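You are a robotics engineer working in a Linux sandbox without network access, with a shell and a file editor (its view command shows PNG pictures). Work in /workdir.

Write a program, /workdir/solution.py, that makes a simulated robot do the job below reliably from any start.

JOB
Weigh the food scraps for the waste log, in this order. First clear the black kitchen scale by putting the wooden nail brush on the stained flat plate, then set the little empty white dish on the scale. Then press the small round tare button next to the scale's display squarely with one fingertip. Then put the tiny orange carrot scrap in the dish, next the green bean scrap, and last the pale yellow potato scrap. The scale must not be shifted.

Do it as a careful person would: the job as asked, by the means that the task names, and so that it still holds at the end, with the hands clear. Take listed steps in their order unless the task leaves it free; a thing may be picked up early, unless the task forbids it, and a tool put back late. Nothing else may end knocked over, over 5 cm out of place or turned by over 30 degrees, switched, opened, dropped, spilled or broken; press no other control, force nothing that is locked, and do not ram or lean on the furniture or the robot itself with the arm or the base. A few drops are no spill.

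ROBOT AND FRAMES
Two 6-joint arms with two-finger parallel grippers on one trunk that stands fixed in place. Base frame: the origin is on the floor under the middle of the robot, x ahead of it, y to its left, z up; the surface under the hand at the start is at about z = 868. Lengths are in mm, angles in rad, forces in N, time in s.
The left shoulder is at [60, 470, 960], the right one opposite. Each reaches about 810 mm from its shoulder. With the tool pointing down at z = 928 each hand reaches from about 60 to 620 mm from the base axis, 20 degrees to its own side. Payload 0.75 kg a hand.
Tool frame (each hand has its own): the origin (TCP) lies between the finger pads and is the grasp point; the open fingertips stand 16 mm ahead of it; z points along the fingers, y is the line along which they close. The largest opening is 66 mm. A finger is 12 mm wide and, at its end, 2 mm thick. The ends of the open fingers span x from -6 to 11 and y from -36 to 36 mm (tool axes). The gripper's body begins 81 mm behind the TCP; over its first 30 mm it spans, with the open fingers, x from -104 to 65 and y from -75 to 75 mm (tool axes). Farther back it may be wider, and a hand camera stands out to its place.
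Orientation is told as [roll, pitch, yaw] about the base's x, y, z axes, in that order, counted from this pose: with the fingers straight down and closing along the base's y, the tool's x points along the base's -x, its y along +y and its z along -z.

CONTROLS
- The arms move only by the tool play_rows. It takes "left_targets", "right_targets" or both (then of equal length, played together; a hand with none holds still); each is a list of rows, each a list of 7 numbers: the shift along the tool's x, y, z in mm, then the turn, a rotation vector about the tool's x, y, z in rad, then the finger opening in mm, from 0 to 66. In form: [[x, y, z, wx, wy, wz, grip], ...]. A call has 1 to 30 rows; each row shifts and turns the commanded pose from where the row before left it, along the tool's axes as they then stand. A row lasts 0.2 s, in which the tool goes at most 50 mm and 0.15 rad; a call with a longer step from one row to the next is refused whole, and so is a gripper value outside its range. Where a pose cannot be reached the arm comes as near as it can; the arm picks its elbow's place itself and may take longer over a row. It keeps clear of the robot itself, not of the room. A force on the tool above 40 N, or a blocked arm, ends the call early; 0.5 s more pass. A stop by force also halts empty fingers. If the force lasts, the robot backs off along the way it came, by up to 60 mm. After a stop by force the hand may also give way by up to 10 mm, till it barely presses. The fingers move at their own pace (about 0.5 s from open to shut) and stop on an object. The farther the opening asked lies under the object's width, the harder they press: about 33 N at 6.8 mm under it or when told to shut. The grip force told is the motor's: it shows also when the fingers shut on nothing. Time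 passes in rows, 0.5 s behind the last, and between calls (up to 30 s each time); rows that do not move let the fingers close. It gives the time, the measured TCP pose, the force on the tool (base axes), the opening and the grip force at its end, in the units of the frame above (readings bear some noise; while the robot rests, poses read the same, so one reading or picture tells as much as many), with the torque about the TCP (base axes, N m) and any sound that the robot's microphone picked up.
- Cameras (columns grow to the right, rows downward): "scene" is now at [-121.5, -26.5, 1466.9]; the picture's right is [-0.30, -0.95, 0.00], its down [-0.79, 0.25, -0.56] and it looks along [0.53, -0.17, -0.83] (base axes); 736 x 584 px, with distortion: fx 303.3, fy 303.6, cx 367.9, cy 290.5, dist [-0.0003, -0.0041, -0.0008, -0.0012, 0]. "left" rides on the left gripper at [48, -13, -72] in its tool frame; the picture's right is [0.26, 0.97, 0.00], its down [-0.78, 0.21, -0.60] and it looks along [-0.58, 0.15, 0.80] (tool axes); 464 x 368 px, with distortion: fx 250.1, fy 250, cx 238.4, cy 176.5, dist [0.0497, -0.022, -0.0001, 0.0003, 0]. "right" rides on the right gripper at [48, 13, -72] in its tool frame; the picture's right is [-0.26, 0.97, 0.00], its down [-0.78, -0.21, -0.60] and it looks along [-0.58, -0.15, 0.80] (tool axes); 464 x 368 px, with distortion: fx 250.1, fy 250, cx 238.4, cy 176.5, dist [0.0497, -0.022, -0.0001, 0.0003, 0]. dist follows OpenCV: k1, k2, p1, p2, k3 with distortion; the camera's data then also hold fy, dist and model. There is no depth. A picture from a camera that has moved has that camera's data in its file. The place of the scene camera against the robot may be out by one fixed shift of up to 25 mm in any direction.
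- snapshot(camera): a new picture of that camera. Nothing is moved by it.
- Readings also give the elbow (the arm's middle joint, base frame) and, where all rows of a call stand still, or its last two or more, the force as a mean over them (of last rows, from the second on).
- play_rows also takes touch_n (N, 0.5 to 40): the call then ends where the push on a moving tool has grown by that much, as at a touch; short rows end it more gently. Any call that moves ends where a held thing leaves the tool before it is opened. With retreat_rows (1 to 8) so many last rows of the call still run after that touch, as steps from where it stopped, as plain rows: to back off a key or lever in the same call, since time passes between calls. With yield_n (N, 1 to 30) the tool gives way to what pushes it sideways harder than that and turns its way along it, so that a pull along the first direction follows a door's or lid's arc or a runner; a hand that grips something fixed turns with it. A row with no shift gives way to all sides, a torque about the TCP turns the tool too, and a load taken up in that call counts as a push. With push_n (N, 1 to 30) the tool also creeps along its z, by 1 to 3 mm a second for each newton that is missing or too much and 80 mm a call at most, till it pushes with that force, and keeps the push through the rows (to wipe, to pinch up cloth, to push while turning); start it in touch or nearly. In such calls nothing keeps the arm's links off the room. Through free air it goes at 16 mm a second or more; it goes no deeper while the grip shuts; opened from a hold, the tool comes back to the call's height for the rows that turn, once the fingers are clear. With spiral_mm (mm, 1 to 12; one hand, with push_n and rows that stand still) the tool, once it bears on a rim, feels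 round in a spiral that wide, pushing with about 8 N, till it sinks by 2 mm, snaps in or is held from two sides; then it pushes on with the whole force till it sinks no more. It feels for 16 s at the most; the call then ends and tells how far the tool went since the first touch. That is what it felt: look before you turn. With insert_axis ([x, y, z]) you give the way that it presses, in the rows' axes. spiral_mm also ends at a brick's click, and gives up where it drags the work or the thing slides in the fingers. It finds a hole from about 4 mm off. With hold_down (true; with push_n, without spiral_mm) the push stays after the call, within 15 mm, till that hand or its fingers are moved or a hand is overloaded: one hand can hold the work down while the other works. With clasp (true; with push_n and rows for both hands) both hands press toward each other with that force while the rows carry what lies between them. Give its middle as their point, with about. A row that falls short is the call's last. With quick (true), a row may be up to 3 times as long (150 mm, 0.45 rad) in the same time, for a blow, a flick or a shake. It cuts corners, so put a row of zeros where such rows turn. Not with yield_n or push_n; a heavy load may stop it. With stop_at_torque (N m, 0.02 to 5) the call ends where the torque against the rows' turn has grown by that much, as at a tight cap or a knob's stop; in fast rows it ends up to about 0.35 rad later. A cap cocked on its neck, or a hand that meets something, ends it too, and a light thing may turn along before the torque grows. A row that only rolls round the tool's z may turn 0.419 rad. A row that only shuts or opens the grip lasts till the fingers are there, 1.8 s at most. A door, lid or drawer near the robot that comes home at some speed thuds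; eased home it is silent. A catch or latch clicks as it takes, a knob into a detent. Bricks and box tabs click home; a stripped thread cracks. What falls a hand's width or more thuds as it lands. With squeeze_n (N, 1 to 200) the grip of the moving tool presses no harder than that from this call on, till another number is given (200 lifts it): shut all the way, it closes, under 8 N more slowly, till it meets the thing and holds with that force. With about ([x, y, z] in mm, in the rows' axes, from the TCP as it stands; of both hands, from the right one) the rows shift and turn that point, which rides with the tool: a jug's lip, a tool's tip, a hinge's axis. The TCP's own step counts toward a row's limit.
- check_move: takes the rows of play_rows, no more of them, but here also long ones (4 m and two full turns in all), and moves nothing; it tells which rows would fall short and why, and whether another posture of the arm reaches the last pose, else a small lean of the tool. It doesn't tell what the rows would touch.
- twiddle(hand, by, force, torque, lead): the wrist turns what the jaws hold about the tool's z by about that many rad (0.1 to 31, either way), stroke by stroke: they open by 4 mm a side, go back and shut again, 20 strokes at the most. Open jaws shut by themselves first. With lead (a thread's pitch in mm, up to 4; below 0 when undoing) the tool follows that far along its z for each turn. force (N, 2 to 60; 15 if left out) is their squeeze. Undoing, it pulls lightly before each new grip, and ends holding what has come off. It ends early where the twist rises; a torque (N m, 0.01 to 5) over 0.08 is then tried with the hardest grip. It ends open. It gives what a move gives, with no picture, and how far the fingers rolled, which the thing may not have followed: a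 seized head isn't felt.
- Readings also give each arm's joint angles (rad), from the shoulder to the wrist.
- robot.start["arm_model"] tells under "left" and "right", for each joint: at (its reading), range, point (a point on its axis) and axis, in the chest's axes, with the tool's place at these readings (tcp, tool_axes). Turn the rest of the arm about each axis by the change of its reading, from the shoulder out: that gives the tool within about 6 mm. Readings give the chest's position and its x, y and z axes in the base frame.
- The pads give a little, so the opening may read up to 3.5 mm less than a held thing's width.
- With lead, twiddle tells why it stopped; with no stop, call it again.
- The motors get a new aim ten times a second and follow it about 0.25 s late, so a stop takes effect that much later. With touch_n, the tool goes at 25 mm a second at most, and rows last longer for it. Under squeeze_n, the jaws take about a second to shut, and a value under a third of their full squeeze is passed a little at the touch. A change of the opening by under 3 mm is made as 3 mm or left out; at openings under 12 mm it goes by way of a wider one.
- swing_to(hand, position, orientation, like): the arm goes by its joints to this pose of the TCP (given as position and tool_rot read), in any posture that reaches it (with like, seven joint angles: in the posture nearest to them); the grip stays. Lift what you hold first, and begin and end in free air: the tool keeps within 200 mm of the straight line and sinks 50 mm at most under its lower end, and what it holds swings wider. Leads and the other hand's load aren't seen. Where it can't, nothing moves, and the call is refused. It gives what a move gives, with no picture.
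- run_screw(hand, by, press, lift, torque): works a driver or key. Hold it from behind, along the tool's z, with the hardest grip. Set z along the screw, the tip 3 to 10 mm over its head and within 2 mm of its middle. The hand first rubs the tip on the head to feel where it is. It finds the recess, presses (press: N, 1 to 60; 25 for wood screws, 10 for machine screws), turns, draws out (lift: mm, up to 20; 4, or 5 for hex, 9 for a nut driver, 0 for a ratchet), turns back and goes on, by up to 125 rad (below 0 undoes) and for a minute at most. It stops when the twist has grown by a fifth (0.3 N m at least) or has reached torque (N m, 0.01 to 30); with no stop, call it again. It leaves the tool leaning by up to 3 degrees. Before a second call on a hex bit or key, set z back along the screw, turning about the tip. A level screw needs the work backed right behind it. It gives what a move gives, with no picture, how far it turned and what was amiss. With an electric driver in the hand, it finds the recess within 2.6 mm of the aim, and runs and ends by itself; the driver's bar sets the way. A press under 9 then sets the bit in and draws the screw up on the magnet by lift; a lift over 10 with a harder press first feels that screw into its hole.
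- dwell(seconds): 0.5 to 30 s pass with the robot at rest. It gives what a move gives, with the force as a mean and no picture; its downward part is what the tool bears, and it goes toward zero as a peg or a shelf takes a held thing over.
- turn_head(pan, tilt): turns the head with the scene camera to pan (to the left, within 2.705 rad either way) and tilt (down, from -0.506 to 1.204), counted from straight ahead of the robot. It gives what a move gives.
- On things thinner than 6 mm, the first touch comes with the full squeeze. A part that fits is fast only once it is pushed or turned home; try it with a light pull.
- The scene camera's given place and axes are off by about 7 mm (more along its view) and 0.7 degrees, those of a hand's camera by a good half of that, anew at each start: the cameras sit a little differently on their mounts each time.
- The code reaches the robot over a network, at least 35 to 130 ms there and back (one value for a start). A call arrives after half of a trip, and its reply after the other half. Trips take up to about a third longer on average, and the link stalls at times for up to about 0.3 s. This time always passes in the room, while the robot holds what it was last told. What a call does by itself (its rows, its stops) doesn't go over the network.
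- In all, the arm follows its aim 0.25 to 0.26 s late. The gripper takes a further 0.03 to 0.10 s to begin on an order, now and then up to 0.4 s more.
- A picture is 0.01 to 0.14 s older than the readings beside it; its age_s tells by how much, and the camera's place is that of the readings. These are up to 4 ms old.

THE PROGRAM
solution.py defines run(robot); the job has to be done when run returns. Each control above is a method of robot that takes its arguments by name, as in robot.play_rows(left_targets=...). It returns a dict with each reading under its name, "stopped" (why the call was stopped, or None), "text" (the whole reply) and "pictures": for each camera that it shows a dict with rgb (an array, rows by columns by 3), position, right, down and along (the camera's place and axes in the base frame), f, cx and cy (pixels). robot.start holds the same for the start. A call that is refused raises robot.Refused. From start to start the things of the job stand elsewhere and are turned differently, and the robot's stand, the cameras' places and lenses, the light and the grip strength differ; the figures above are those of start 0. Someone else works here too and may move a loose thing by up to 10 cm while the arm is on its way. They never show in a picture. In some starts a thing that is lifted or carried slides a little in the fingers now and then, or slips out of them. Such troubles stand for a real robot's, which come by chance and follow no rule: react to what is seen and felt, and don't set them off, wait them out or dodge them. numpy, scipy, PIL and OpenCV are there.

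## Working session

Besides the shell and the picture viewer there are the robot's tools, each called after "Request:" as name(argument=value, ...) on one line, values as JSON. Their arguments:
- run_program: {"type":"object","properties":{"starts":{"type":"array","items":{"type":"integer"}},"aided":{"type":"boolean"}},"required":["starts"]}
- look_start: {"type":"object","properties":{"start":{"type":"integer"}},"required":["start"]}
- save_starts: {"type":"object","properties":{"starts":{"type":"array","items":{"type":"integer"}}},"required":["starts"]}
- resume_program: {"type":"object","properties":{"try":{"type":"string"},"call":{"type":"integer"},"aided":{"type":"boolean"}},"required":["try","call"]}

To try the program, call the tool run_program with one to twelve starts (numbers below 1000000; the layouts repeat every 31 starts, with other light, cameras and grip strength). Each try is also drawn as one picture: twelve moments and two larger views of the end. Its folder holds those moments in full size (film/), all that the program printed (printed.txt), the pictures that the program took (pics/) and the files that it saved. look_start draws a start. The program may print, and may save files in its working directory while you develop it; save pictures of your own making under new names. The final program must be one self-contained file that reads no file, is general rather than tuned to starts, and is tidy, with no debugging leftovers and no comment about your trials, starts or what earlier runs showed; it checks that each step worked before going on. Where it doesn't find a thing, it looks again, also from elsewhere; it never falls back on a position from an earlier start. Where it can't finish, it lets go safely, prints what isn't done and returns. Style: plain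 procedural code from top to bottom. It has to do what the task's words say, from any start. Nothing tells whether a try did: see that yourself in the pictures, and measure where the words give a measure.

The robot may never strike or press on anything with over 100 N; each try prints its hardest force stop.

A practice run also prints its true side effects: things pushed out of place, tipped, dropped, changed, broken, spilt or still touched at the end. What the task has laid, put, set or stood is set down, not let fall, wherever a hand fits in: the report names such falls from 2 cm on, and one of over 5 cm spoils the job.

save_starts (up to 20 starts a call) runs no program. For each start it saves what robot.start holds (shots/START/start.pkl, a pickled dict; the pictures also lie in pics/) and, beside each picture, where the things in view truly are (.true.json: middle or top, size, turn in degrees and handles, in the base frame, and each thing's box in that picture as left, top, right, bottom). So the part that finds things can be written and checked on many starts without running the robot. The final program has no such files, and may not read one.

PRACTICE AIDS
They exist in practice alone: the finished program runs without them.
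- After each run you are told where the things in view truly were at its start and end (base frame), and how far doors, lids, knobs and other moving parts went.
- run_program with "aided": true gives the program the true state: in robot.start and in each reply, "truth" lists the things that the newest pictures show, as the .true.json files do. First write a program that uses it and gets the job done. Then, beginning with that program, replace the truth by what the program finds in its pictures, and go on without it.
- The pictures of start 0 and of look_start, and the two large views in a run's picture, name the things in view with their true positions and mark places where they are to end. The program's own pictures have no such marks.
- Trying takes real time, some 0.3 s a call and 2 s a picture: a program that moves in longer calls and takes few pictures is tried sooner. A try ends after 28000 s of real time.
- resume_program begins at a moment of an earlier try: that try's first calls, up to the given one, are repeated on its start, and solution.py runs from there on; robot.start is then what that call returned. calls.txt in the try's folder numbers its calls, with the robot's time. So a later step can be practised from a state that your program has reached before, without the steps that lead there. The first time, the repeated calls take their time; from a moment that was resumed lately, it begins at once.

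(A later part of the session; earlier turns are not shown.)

```bash
cd /workdir && cat src/c_arms.py
```

```text
# ---------------------------------------------------------------- the arms

JOINTS = [0, 1, 3, 4, 5, 6]
# Friction leaves each joint this far behind its command, by the way that it last turned.
# When the shoulder lifts, it lags the more the farther out the arm's weight hangs (rad per mm).
LAG_RISING = np.array([1.5, 8.5, 7.5, 2.5, 1.5, 2.0]) / 1000
LAG_FALLING = -np.array([2.5, 0.0, 7.0, 2.5, 4.5, 2.5]) / 1000
LAG_LIFTING = -np.array([0.0, 0.06, 0.0, 0.0, 0.0, 0.0]) / 1000
WRIST_BEHIND, WRIST_REACH = 200.0, 582.0
TRAVEL_Z = COUNTER_Z + 110


def tool_axes(yaw, slant=(0.0, 0.0)):
    """Fingers down, turned by yaw, then slanted so that they point along the level vector slant."""
    return turn([slant[1], -slant[0], 0]) @ turn(yaw * UP) @ DOWN


def yaw_and_slant(axes):
    level = axes[:2, 2]
    size = np.linalg.norm(level)
    slant = level * np.arctan2(size, -axes[2, 2]) / max(size, 1e-9)
    return bearing(turn([-slant[1], slant[0], 0]) @ -axes[:, 0]), slant


def read_pose(reply, hand):
    return (np.array(reply[hand + "_position"], float),
            Rotation.from_euler("xyz", reply[hand + "_tool_rot"]).as_matrix() @ DOWN)


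def make_arm(robot, hand):
    """An arm's state. Its pose and aim are as the motors read; lean and shift lead to the map."""
    model = robot.start["arm_model"][hand]
    chest = np.array(robot.start["chest position"], float)
    position, axes = read_pose(robot.start, hand)
    camera, camera_axes = camera_pose(robot.start["pictures"][hand])
    mount = (axes.T @ (camera - position), axes.T @ camera_axes)
    arm = SimpleNamespace(robot=robot, hand=hand, model=model, chest=chest, shoulder=chest + model["point"][1],
                          aim=(position, axes), opening=OPEN, told_mount=mount, mount=mount,
                          lean=np.zeros(3), shift=np.zeros(3))
    take_readings(arm, robot.start)
    return arm


def take_readings(arm, reply):
    arm.pose = read_pose(reply, arm.hand)
    arm.joints = np.array(reply[arm.hand + "_joint angles"], float)[JOINTS]
    arm.width = reply[arm.hand + "_grip_width"]
    arm.push = reply[arm.hand + "_contact_force"][2]


def outward(arm, place):
    """The direction from the arm's shoulder to a place on the map."""
    return bearing(np.asarray(place)[:2] - arm.shift[:2] - arm.shoulder[:2])


def lean_at(arm, position):
    """The tool's lean against its reading; it turns with the arm about the shoulder."""
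    return turn(turn(outward(arm, position) * UP) @ arm.lean)


def to_map(arm, position, axes):
    return position + arm.shift, lean_at(arm, position + arm.shift) @ axes


def to_readings(arm, position, axes):
    return position - arm.shift, lean_at(arm, position).T @ axes


def tool_pose(arm):
    return to_map(arm, *arm.pose)


def spare_reach(arm, position, axes):
    """How much farther the wrist could go from the shoulder at this pose; below 0 it is out of reach."""
    position, axes = to_readings(arm, position, axes)
    return WRIST_REACH - np.linalg.norm(position - WRIST_BEHIND * axes[:, 2] - arm.shoulder)


def within_reach(arm, position, axes):
    """The pose's position, drawn in toward the shoulder as far as the arm needs."""
    position = np.array(position, float)
    for _ in range(80):
        if spare_reach(arm, position, axes) >= 0:
            break
        position[:2] -= 5 * heading(outward(arm, position))
    return position


def pose_of_joints(arm, joints):
    """The tool's pose at these joint angles, and its Jacobian."""
    rotation, offset, hinges = np.eye(3), arm.chest, []
    for index, angle in zip(JOINTS, joints):
        axis, point = np.array(arm.model["axis"][index]), np.array(arm.model["point"][index])
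        hinges.append((rotation @ axis, rotation @ point + offset))
        step = turn(axis / np.linalg.norm(axis) * (angle - arm.model["at"][index]))
        rotation, offset = rotation @ step, offset + rotation @ (point - step @ point)
    position = rotation @ arm.model["tcp"] + offset
    jacobian = np.array([np.r_[np.cross(axis, position - point), axis] for axis, point in hinges]).T
    return position, rotation @ Rotation.from_matrix(np.transpose(arm.model["tool_axes"])).as_matrix(), jacobian


def joints_of_pose(arm, position, axes, joints):
    weights = np.array([1, 1, 1, 300, 300, 300])
    for _ in range(30):
        here, here_axes, jacobian = pose_of_joints(arm, joints)
        miss = weights * np.r_[position - here, turn_vector(axes @ here_axes.T)]
        if np.abs(miss).max() < 0.02:
            break
        jacobian = weights[:, None] * jacobian
        step = np.linalg.solve(jacobian.T @ jacobian + 25 * np.eye(6), jacobian.T @ miss)
        joints = joints + step / max(1, np.abs(step).max() / 0.3)
    return joints


def pose_between(arm, start, end, share):
    """Blends two poses by way of an arc about the shoulder, along which each joint turns one way."""
    ends = []
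    for position, axes in (start, end):
        way, (yaw, slant) = bearing(position - arm.shoulder), yaw_and_slant(axes)
        ends.append(np.r_[way, distance(position, arm.shoulder), position[2], wrap(yaw - way), spin(slant, -way)])
    way, radius, z, roll, *slant = ends[0] + share * (ends[1] - ends[0])
    return at_height(arm.shoulder[:2] + radius * heading(way), z), tool_axes(way + roll, spin(slant, way))


def commands_to(arm, goal, pace):
    """Commanded poses that ease the tool to the goal, each joint's lag allowed for all along the way."""
    marks = [pose_between(arm, arm.pose, goal, share) for share in np.linspace(0, 1, 5)]
    length = sum(np.linalg.norm(b[0] - a[0]) for a, b in zip(marks, marks[1:]))
    sweep = sum(np.linalg.norm(turn_vector(b[1] @ a[1].T)) for a, b in zip(marks, marks[1:]))
    count = int(1.6 * max(length / pace, sweep / 0.11)) + 2
    joints = resting = joints_of_pose(arm, *arm.pose, arm.joints)
    lag = felt = joints_of_pose(arm, *arm.aim, joints) - joints
    commands = []
    for share in (1 - np.cos(np.linspace(0, np.pi, count + 1)[1:])) / 2:
        position, axes = pose_between(arm, arm.pose, goal, share)
        joints = joints_of_pose(arm, position, axes, joints)
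        rising, falling = LAG_RISING, LAG_FALLING + LAG_LIFTING * distance(position - 120 * axes[:, 2], arm.shoulder)
        if length + 200 * sweep < 90:
            known = np.clip(felt, 1.7 * falling - 0.004, 1.7 * rising + 0.004)
            rising = np.where(known > 0.3 * rising, known, rising)
            falling = np.where(known < 0.7 * falling, known, falling)
        turning = np.abs(joints - resting) > 0.002
        lag = np.where(turning, np.where(joints > resting, rising, falling), np.clip(lag, falling, rising))
        resting = np.where(turning, joints, resting)
        (here, here_axes, _), (ahead, ahead_axes, _) = pose_of_joints(arm, joints), pose_of_joints(arm, joints + lag)
        commands.append((position + ahead - here, ahead_axes @ here_axes.T @ axes))
    return commands + commands[-1:]


def play(arm, poses, **options):
    """Plays rows through the commanded poses; tells whether the arm got to the last one."""
    steps, (last, last_axes) = [], arm.aim
    for position, axes in poses:
        shift, twist = position - last, turn_vector(last_axes.T @ axes)
        parts = int(max(np.linalg.norm(shift) / 49, np.linalg.norm(twist) / 0.147)) + 1
        for _ in range(parts):
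            row = np.r_[last_axes.T @ shift / parts, twist / parts, arm.opening].tolist()
            last, last_axes = last + shift / parts, last_axes @ turn(twist / parts)
            steps.append((row, (last, last_axes)))
    for first in range(0, len(steps), 30):
        rows, aims = zip(*steps[first:first + 30])
        reply = arm.robot.play_rows(**{arm.hand + "_targets": list(rows)}, **options)
        fell_short = "short by" in reply["text"]
        if reply["stopped"]:
            arm.aim = read_pose(reply, arm.hand)
        else:
            arm.aim = commands_to(arm, read_pose(reply, arm.hand), 40.0)[-1] if fell_short else aims[-1]
        take_readings(arm, reply)
        log('play', arm.hand, len(rows), arm.aim[0], arm.pose[0] - arm.aim[0], reply[arm.hand + '_contact_force'], arm.width, reply['stopped'] or '', level=0 if reply['stopped'] or 'short' in reply['text'] or 'sound' in reply['text'] or 'heard' in reply['text'] else 2, extra=reply['text'])  #DBG
        record(arm, rows, reply)  #DBG
        if reply["stopped"] or fell_short:
            return False
    return True


def move(arm, position, axes, pace=40.0):
    """Eases the tool to a pose on the map, at most pace mm a row; tells whether it got through."""
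    goal = to_readings(arm, position, axes)
    for _ in range(3):
        if not play(arm, commands_to(arm, goal, pace)):
            return False
        if distance(arm.pose[0], goal[0]) < 5:
            break
    log('moved', arm.hand, _sys._getframe(1).f_code.co_name, position, 'err', arm.pose[0] - goal[0], np.degrees(turn_vector(arm.pose[1] @ goal[1].T)), 'tries', _ + 1, level=1)  #DBG
    return True


def rise(arm, z, pace=25.0):
    """Lifts the TCP to at least this height; the soft arm may need a second go."""
    for _ in range(3):
        position, axes = tool_pose(arm)
        if position[2] > z - 4:
            break
        if not move(arm, within_reach(arm, at_height(position, z), axes), axes, pace):
            return False
    return True


def travel(arm, position, axes):
    """Takes the empty hand up, across and down to a pose."""
    if distance(tool_pose(arm)[0], position) > 40:
        above = within_reach(arm, at_height(position, TRAVEL_Z), axes)
        if not rise(arm, TRAVEL_Z, 40.0) or (position[2] < TRAVEL_Z and not move(arm, above, axes)):
            return False
    return move(arm, position, axes)


def park(arm):
    """Takes the hand out of the scene camera's way, beside its shoulder."""
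    home = arm.shoulder + [200, 0.1 * arm.shoulder[1], 160] + arm.shift
    for lift in (40, 80, 120):
        if np.linalg.norm(tool_pose(arm)[0] - home) < 30:
            return
        rise(arm, TRAVEL_Z + lift, 40.0)
        move(arm, home, tool_axes(0.0))


def set_jaws(arm, opening, squeeze=200.0):
    if opening != arm.opening:
        arm.opening = opening
        play(arm, [arm.aim] * 3, squeeze_n=squeeze)


def holds(arm):
    return arm.opening == 0 and arm.width > 0.7


def feel_down(arm, highest, lowest, step=1.5):
    """Sinks in small steps till the tool meets something, as expected between two heights of the TCP.

    Friction also stalls the arm for a moment, so above the highest only a clear push counts as a touch.
    """
    heights, free_push = [arm.pose[0][2]], np.inf
    while tool_pose(arm)[0][2] > lowest:
        if not play(arm, [(arm.aim[0] - step * UP, arm.aim[1])]):
            return True
        heights.append(arm.pose[0][2])
        trailing = arm.pose[0][2] - arm.aim[0][2]
        if heights[-2] - heights[-1] > 0.8 * step:
            free_push = arm.push
        slack = 6 if free_push < np.inf else 12
        stalled = trailing > slack and len(heights) > 3 and heights[-4] - heights[-1] < 0.6 * step
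        pushing = trailing > 6 and arm.push > free_push + 8
        if trailing > 19 or pushing or (stalled and tool_pose(arm)[0][2] < highest):
            log('touch', arm.hand, 'at %.1f in' % tool_pose(arm)[0][2], highest, lowest, 'steps', -np.diff(heights)[-8:], 'trail', trailing, 'push', arm.push, free_push)  #DBG
            return True
    log('no touch', arm.hand, tool_pose(arm)[0][2], 'steps', -np.diff(heights)[-8:])  #DBG
    return False


def ease_off(arm):
    """Takes back the part of the command that presses on what the tool has met."""
    play(arm, [(at_height(arm.aim[0], arm.pose[0][2] - 1), arm.aim[1])])


def carry(arm, position, axes, pace):
    """Lifts the load to a pose's height and takes it across; tells whether it got there, still held."""
    for higher in (0, 20):
        goal = within_reach(arm, position + higher * UP, axes)
        arrived = rise(arm, goal[2], 12.0) and holds(arm) and move(arm, goal, axes, pace)
        if arrived or not holds(arm):
            return holds(arm)
    return False


def set_down(arm, rest_z, leeway):
    """Lowers the load till it bears on something, which is expected with the TCP at rest_z."""
    position, axes = tool_pose(arm)
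    if position[2] > rest_z + 18:
        move(arm, at_height(position, rest_z + 14), axes, 8.0)
    if holds(arm) and feel_down(arm, rest_z + 9, rest_z - leeway):
        ease_off(arm)


def let_go(arm, opening, back):
    """Opens the jaws and draws the fingers straight back."""
    set_jaws(arm, opening)
    position, axes = tool_pose(arm)
    move(arm, position - back * axes[:, 2] + 8 * UP, axes, 15.0)


def hand_view(arm):
    """A new picture from the hand's camera, placed on the map."""
    picture = arm.robot.snapshot(camera=arm.hand)["pictures"][arm.hand]
    camera, camera_axes = camera_pose(picture)
    axes = camera_axes @ arm.told_mount[1].T
    position, axes = to_map(arm, camera - axes @ arm.told_mount[0], axes)
    view = make_view(picture, position + axes @ arm.mount[0], axes @ arm.mount[1], position)
    hide_fingers(view, arm.mount, arm.width)
    keep(view, arm.hand)  #DBG
    return view
```

```bash
cd /workdir && cat src/d_job.py
```

```text
# ---------------------------------------------------------------- the map of the counter

def on_scale(job, offset):
    return job.scale.place + spin(offset, job.scale.yaw)


def beyond_scale(job, places):
    """How far outside the scale's outline places lie; below 0 they are over it."""
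    local = spin(np.asarray(places)[..., :2] - job.scale.place, -job.scale.yaw)
    return (np.abs(local) - [SCALE_LENGTH / 2, SCALE_WIDTH / 2]).max(axis=-1)


def foot_at(job, place):
    """The height of what a thing at this place would rest on."""
    if beyond_scale(job, place) < 1:
        return SCALE_TOP
    if job.plate is not None and distance(place, job.plate.place) < PLATE_RADIUS:
        return COUNTER_Z + PLATE_FLOOR
    return COUNTER_Z


def scene_view(job):
    picture = job.robot.snapshot(camera="scene")["pictures"]["scene"]
    view = corrected(make_view(picture, *camera_pose(picture)), np.zeros(3), job.scene_shift)
    keep(view, 'scene')  #DBG
    return view


def map_scale(job):
    """Finds the scale, whose known size also corrects the scene camera's height."""
    for pan, tilt in ((0.0, 0.9), (0.3, 0.8), (-0.3, 0.8), (0.0, 1.1)):
        job.robot.turn_head(pan=pan, tilt=tilt)
        job.scale = find_outline(scene_view(job), SCALE, COUNTER_Z, WORK_MIDDLE, WORK_SPAN,
                                 np.radians(np.arange(-60, 61, 3)), height_doubt=20.0)
        if job.scale is not None:
            job.scene_shift = job.scale.rise * UP
            log('scale', job.scale.place, np.degrees(job.scale.yaw), job.scale.rise, job.scale.quality)  #DBG
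            anchor(job)  #DBG
            return
    raise Trouble("the scale was not found")


def refresh_map(job, view):
    """Follows the timer and the scale, and tells if the scale no longer stands where it did."""
    timer = find_timer(view)
    job.timer = job.timer if timer is None else timer
    scale = find_outline(view, SCALE, COUNTER_Z, job.scale.place, 120,
                         job.scale.yaw + np.radians(np.arange(-30, 31, 3)), share=0.55)
    if scale is not None and distance(scale.place, job.scale.place) > 6:
        print(f"The scale has shifted by {distance(scale.place, job.scale.place):.0f} mm.")
        job.scale = scale


def look_from(arm, place, height, back, yaw=None, slant=0.0):
    """Brings the hand's camera over the counter so that it sees the place ahead of the fingertips."""
    yaw = 0.5 * outward(arm, place) if yaw is None else yaw
    axes = tool_axes(yaw, slant * heading(yaw))
    travel(arm, within_reach(arm, at_height(place[:2] - back * heading(yaw), COUNTER_Z + height), axes), axes)
    set_jaws(arm, OPEN)
    return hand_view(arm)


def calibrate_camera(job, arm):
    """Finds how the hand's camera sits on its mount, from the fingers against the bright counter."""
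    side = np.sign(arm.shoulder[1])
    best = 0.0
    for ahead, aside, height in ((30, 230, 130), (90, 200, 110), (0, 290, 110), (120, 270, 150)):
        place = job.scale.place + [ahead, side * aside]
        travel(arm, within_reach(arm, at_height(place, COUNTER_Z + height), tool_axes(0.0)), tool_axes(0.0))
        picture = arm.robot.snapshot(camera=arm.hand)["pictures"][arm.hand]
        view, quality = fit_mount(make_view(picture, *arm.told_mount), arm.width)
        log('mount', arm.hand, quality, view.position - arm.told_mount[0], np.degrees(turn_vector(view.axes @ arm.told_mount[1].T)))  #DBG
        if quality > best:
            best, arm.mount = quality, (view.position, view.axes)
        if best > 0.85:
            break
    if best < 0.5:
        raise Trouble(f"the {arm.hand} camera does not show its fingers clearly")


def adopt(arm, fit, shift=(0.0, 0.0)):
    """Takes over the lean and height that an outline's fit has shown for this arm."""
    arm.lean = arm.lean + turn(-outward(arm, tool_pose(arm)[0]) * UP) @ fit.lean
    arm.shift = arm.shift + [shift[0], shift[1], fit.rise]
    log('adopt', arm.hand, 'q %.2f share %.2f' % (fit.quality, fit.share), 'lean', np.degrees(arm.lean), 'shift', arm.shift, 'vs truth', arm.shift + TRUE['offset'], 'dyaw', np.degrees(fit.yaw))  #DBG


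def fit_scale(job, view, lean_doubt, height_doubt):
    """The scale in a hand's view, leaving out what the dish hides of it, or None."""
    if job.dish is not None:
        rim = at_height(job.dish.place + circle_outline(DISH_RADIUS + 8)[0], job.dish.foot + DISH_HEIGHT)
        cv2.fillConvexPoly(view.free, cv2.convexHull(np.round(project(view, rim)).astype(np.int32)), 0)
    return find_outline(view, SCALE, COUNTER_Z, job.scale.place, 70,
                        job.scale.yaw + np.radians(np.arange(-8, 9, 2)), lean_doubt, height_doubt)


def register(job, arm):
    """Ties the arm to the map by a look at the scale."""
    for height, back, turned in ((190, 75, 0.0), (160, 60, 0.5), (210, 100, -0.5), (170, 40, 1.0)):
        yaw = (0.5 + turned) * outward(arm, job.scale.place)
        fit = fit_scale(job, look_from(arm, job.scale.place, height, back, yaw), 0.06, 10.0)
        if fit is not None and fit.share > 0.4:
            adopt(arm, fit, job.scale.place - fit.place)
            return
    raise Trouble(f"the {arm.hand} camera does not find the scale")


def search(job, find, what, near=None):
    """Looks for a thing with the scene camera, then with the hands' cameras.

    These look near a likely place, at a slant under the dish's rim, and all over the counter.
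    """
    for arm in job.arms:
        park(arm)
    view = scene_view(job)
    refresh_map(job, view)
    found = find(view)
    sweep = [(np.array([ahead, job.scale.place[1] + aside]), 200, 50)
             for aside in (-230, 230, 0, -400, 400) for ahead in (400, 280, 520)]
    under_rim = [] if job.dish is None else [(job.dish.place - 140 * heading(yaw), 100, 0, yaw, 0.5)
                                             for yaw in (1.4, 0.6, 2.1, -1.4, -0.6, -2.1)]
    for place, *pose in ([] if near is None else [(near, 200, 50)]) + sweep[:1] + under_rim + sweep[1:]:
        if found is not None:
            break
        arm = nearest_arm(job, place)
        make_room(job, arm)
        found = find(look_from(arm, place, *pose))
    if found is None:
        raise Trouble(f"the {what} was not found")
    return found


def nearest_arm(job, place):
    return min(job.arms, key=lambda arm: distance(arm.shoulder, place))


def make_room(job, arm):
    for other in job.arms:
        if other is not arm:
            park(other)


def spot_plate(job, view):
    return find_outline(view, PLATE, COUNTER_Z, WORK_MIDDLE, WORK_SPAN, lean_doubt=0.004)


def spot_dish(job, view):
    dish = find_outline(view, DISH, COUNTER_Z, WORK_MIDDLE, WORK_SPAN, lean_doubt=0.004)
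    if dish is not None and beyond_scale(job, dish.place) < 0:
        return find_outline(view, DISH, SCALE_TOP, dish.place, 40, lean_doubt=0.004)
    return dish


def spot_brush(job, view, middle=WORK_MIDDLE, span=WORK_SPAN):
    return find_brush(view, lambda place: foot_at(job, place), middle, span)


def spot_scraps(job, view, middle=WORK_MIDDLE, span=WORK_SPAN):
    """The scraps in a view, leaving out the plate with its stains."""
    def foot_behind(pixel):
        if distance(on_plane(view, pixel, job.dish.foot + DISH_HEIGHT), job.dish.place) < DISH_RADIUS - 3:
            return job.dish.foot + DISH_FLOOR
        return foot_at(job, on_plane(view, pixel, SCALE_TOP + SCRAP_MIDDLE))

    return [scrap for scrap in find_scraps(view, foot_behind, middle, span)
            if distance(scrap.place, job.plate.place) > PLATE_RADIUS]


def spot_scrap(job, view, kind, middle=WORK_MIDDLE, span=WORK_SPAN):
    return next((scrap for scrap in spot_scraps(job, view, middle, span) if scrap.kind == kind), None)


# ---------------------------------------------------------------- room for the hand

def hand_points(opening):
    """Points on the fingers, the camera and the underside of the gripper's body, in tool axes."""
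    points = []
    for back in np.arange(0, 81, 8.0):
        taper = min(back, 55)
        inner, outer = 0.1 * taper, 2.5 + 0.5 * taper
        front, rear = 9 + (0.2 * back if back < 36 else 19), -2 - 0.36 * taper
        for side in (-1, 1):
            points += [[x, side * (opening / 2 + y), TIP[2] - back]
                       for x in (rear, (rear + front) / 2, front) for y in (inner, (inner + outer) / 2, outer)]
    points += [[x, y, -62] for x in (36, 65) for y in (-25, 0, 25)]
    points += [[x, y, -81] for x in (-40, 0, 40) for y in np.linspace(-75, 75, 7)]
    points += [[x, y, -90] for x in (-104, -70) for y in (-25, 0, 25)]
    return np.array(points)


def clearance(job, position, axes, points, posts=(), scale=True):
    """The gap between points of the hand at a pose and the scale, the timer and posts (place, radius, top)."""
    points = position + points @ axes.T
    posts = list(posts) + ([] if job.timer is None else [(job.timer, TIMER_RADIUS, COUNTER_Z + TIMER_HEIGHT)])
    beside = [(distance(points, place) - radius, top) for place, radius, top in posts]
    if scale:
        beside.append((beyond_scale(job, points), SCALE_TOP))
    return min((np.maximum(gap, points[:, 2] - top).min() for gap, top in beside), default=100.0)


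def plate_post(job):
    return job.plate.place, PLATE_RADIUS, COUNTER_Z + PLATE_HEIGHT


# ---------------------------------------------------------------- the brush goes on the plate

def brush_grip(brush, yaw, slant, off_middle):
    """The tool's pose on the brush's back, slanted along its length so as to reach the far plate."""
    place = brush.place - off_middle * heading(yaw)
    return at_height(place, brush.foot + BRUSH_HEIGHT - 3), tool_axes(yaw, slant * heading(yaw))


def brush_on_plate(arm, plate, short):
    yaw = outward(arm, plate.place)
    return SimpleNamespace(place=plate.place - short * heading(yaw), yaw=yaw, foot=COUNTER_Z + PLATE_FLOOR)


def plan_brush(job, brush):
    """The arm and the least slant with which both the brush and the plate are in reach."""
    for slant, off_middle, short in ([(angle, 4, 0) for angle in np.radians([15, 20, 25, 30, 35])]
                                     + [(np.radians(40), 8 + 2 * k, 3 * k) for k in range(6)]
                                     + [(np.radians(44), 20, 15 + 5 * k) for k in range(5)]):
        plans = []
        for arm in job.arms:
            way = outward(arm, brush.place)
            yaw = way + wrap(brush.yaw - way, np.pi)
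            goal = brush_on_plate(arm, job.plate, short)
            poses = brush_grip(brush, yaw, slant, off_middle), brush_grip(goal, goal.yaw, slant, off_middle)
            spare = min(spare_reach(arm, position + 30 * UP, axes) for position, axes in poses)
            plans.append(SimpleNamespace(arm=arm, yaw=yaw, slant=slant, off_middle=off_middle, spare=spare))
        plan = max(plans, key=lambda plan: plan.spare)
        if plan.spare > 0:
            return plan
    raise Trouble("the brush or the plate is out of reach")


def take_brush(job, plan, brush):
    """Closes in on the brush by sight and grips its back; tells whether it is held."""
    arm = plan.arm
    set_jaws(arm, OPEN)
    position, axes = brush_grip(brush, plan.yaw, plan.slant, plan.off_middle)
    if not travel(arm, position - 85 * axes[:, 2], axes):
        return False
    for back in (45, 0):
        seen = spot_brush(job, hand_view(arm), brush.place, 60)
        log('brush seen', seen and (err('nail brush', seen.place), np.degrees(seen.yaw), seen.foot, seen.overlap))  #DBG
        if seen is None or distance(seen.place, brush.place) > 30 or abs(wrap(seen.yaw - plan.yaw, np.pi)) > 0.35:
            return False
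        brush = seen
        position, axes = brush_grip(brush, plan.yaw + wrap(brush.yaw - plan.yaw, np.pi), plan.slant, plan.off_middle)
        if not move(arm, position - back * axes[:, 2], axes, 15.0):
            return False
    hand_view(arm)  #DBG
    set_jaws(arm, 0.0, 25.0)
    log('brush grip', arm.width, tool_pose(arm)[0] - position)  #DBG
    plan.grip_height = tool_pose(arm)[0][2] - brush.foot
    return BRUSH_WIDTH - 8 < arm.width < BRUSH_WIDTH + 6


def put_brush(job, plan):
    """Carries the brush over the plate, following the plate if it has been moved, and sets it down."""
    arm = plan.arm
    for _ in range(3):
        goal = brush_on_plate(arm, job.plate, 0)
        position, axes = brush_grip(goal, goal.yaw, plan.slant, plan.off_middle)
        if not carry(arm, at_height(position, SCALE_TOP + 26 + plan.grip_height), axes, 20.0):
            break
        plate = spot_plate(job, scene_view(job))
        log('plate again', plate and (plate.place - job.plate.place, plate.share, plate.quality))  #DBG
        if plate is None or distance(plate.place, job.plate.place) < 15:
            break
        job.plate = plate
    hand_view(arm)  #DBG
    if holds(arm):
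        set_down(arm, foot_at(job, tool_pose(arm)[0][:2]) + plan.grip_height, 25)
    hand_view(arm)  #DBG


def clear_scale(job):
    for _ in range(8):
        job.plate = search(job, lambda view: spot_plate(job, view), "plate")
        brush = search(job, lambda view: spot_brush(job, view), "brush")
        log('plate', err('used plate', job.plate.place), 'brush', err('nail brush', brush.place), 'apart', distance(brush.place, job.plate.place))  #DBG
        if distance(brush.place, job.plate.place) < 55:
            return
        plan = plan_brush(job, brush)
        log('brush plan', plan.arm.hand, np.degrees([plan.yaw, plan.slant]), plan.off_middle, plan.spare)  #DBG
        make_room(job, plan.arm)
        if take_brush(job, plan, brush):
            put_brush(job, plan)
        let_go(plan.arm, OPEN, 60.0)
    raise Trouble("the brush does not stay on the plate")


# ---------------------------------------------------------------- the dish goes on the scale

DISH_WALL_SLANT = np.radians(27)
DISH_JAWS = 34.0
CENTRED, ON_PAN = 24.0, 66.0


def dish_grip(place, foot, way, hand_side):
    """The tool's pose astride the dish's wall, pointing down the wall and along the direction way."""
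    axes = tool_axes(way + hand_side * np.pi / 2, DISH_WALL_SLANT * heading(way))
    rim = at_height(place - (DISH_RADIUS - 1.5) * heading(way), foot + DISH_HEIGHT)
    return rim - axes @ [TIP[0], 0, 2], axes


def plan_dish(job, dish):
    """The arm, and the side of the rim, with the most reach and room to spare."""
    pan = on_scale(job, PAN_PLACE)
    plans = []
    for arm in job.arms:
        side = np.sign(arm.shoulder[1])
        position, axes = dish_grip(pan, SCALE_TOP, outward(arm, pan), side)
        spare = spare_reach(arm, position + 20 * UP, axes)
        for swing in np.radians([0, 20, -20, 40, -40, 60, -60]):
            way = outward(arm, dish.place) + swing
            position, axes = dish_grip(dish.place, dish.foot, way, side)
            room = clearance(job, position, axes, hand_points(DISH_JAWS), [plate_post(job)])
            reach = min(spare, spare_reach(arm, position + 45 * UP, axes))
            plans.append(SimpleNamespace(arm=arm, way=way, side=side, reach=reach,
                                         merit=min(reach, 30) + 3 * min(room, 12) - 5 * abs(swing) + 0.02 * reach))
    plan = max(plans, key=lambda plan: plan.merit)
    if plan.reach < -20:
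        raise Trouble("the dish or the scale is out of reach")
    return plan


def take_dish(job, plan, dish):
    """Closes in on the dish by sight and grips its wall; tells whether it is held."""
    arm = plan.arm
    set_jaws(arm, DISH_JAWS)
    position, axes = dish_grip(dish.place, dish.foot, plan.way, plan.side)
    if not travel(arm, position - 110 * axes[:, 2] + 25 * axes[:, 0], axes):
        return False
    seen = find_outline(hand_view(arm), DISH, dish.foot, dish.place, 50, lean_doubt=0.03, height_doubt=6.0)
    log('dish seen', seen and (err('tablet dish', seen.place), seen.share))  #DBG
    if seen is None or distance(seen.place, dish.place) > 30:
        return False
    dish = seen
    adopt(arm, dish)
    position, axes = dish_grip(dish.place, dish.foot, plan.way, plan.side)
    if not move(arm, position - 40 * axes[:, 2], axes, 12.0):
        return False
    seen = find_outline(hand_view(arm), DISH, dish.foot, dish.place, 50, lean_doubt=0.008, share=0.17)
    log('dish still', seen and (seen.place - dish.place, seen.share))  #DBG
    if seen is None or distance(seen.place, dish.place) > 11:
        return False
    if not move(arm, position - 5 * axes[:, 2], axes, 12.0) or feel_down(arm, position[2], position[2] + 1):
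        return False
    hand_view(arm)  #DBG
    set_jaws(arm, 0.0)
    log('dish grip', arm.width, (tool_pose(arm)[0] - position) @ axes)  #DBG
    plan.hold = (tool_pose(arm)[0] - at_height(dish.place, dish.foot), axes)
    return holds(arm) and arm.width < 14


def put_dish(job, plan):
    arm, (offset, axes) = plan.arm, plan.hold
    pan = on_scale(job, PAN_PLACE)
    swing = turn(wrap(outward(arm, pan) - plan.way) * UP)
    carry(arm, at_height(pan, SCALE_TOP + 32) + swing @ offset, swing @ axes, 18.0)
    hand_view(arm); scene_view(job); log('dish carried', TRUE['now'].get('tablet dish'))  #DBG
    if holds(arm):
        over_scale = distance(tool_pose(arm)[0] - swing @ offset, pan) < SCALE_LENGTH / 2
        set_down(arm, (SCALE_TOP if over_scale else COUNTER_Z) + offset[2], 3)
    hand_view(arm); log('dish set', TRUE['now'].get('tablet dish'))  #DBG


def set_dish(job, leeway):
    """Sees to it that the dish stands within leeway of the pan's middle; tells whether it had to act."""
    for attempt in range(8):
        job.dish = search(job, lambda view: spot_dish(job, view), "dish", job.dish and job.dish.place)
        log('dish', err('tablet dish', job.dish.place), job.dish.foot, 'off pan', distance(job.dish.place, on_scale(job, PAN_PLACE)))  #DBG
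        if distance(job.dish.place, on_scale(job, PAN_PLACE)) < leeway:
            return attempt > 0
        plan = plan_dish(job, job.dish)
        log('dish plan', plan.arm.hand, np.degrees(plan.way), plan.reach)  #DBG
        make_room(job, plan.arm)
        if take_dish(job, plan, job.dish):
            put_dish(job, plan)
        let_go(plan.arm, 22.0, 50.0)
    raise Trouble("the dish does not stay on the scale")
```

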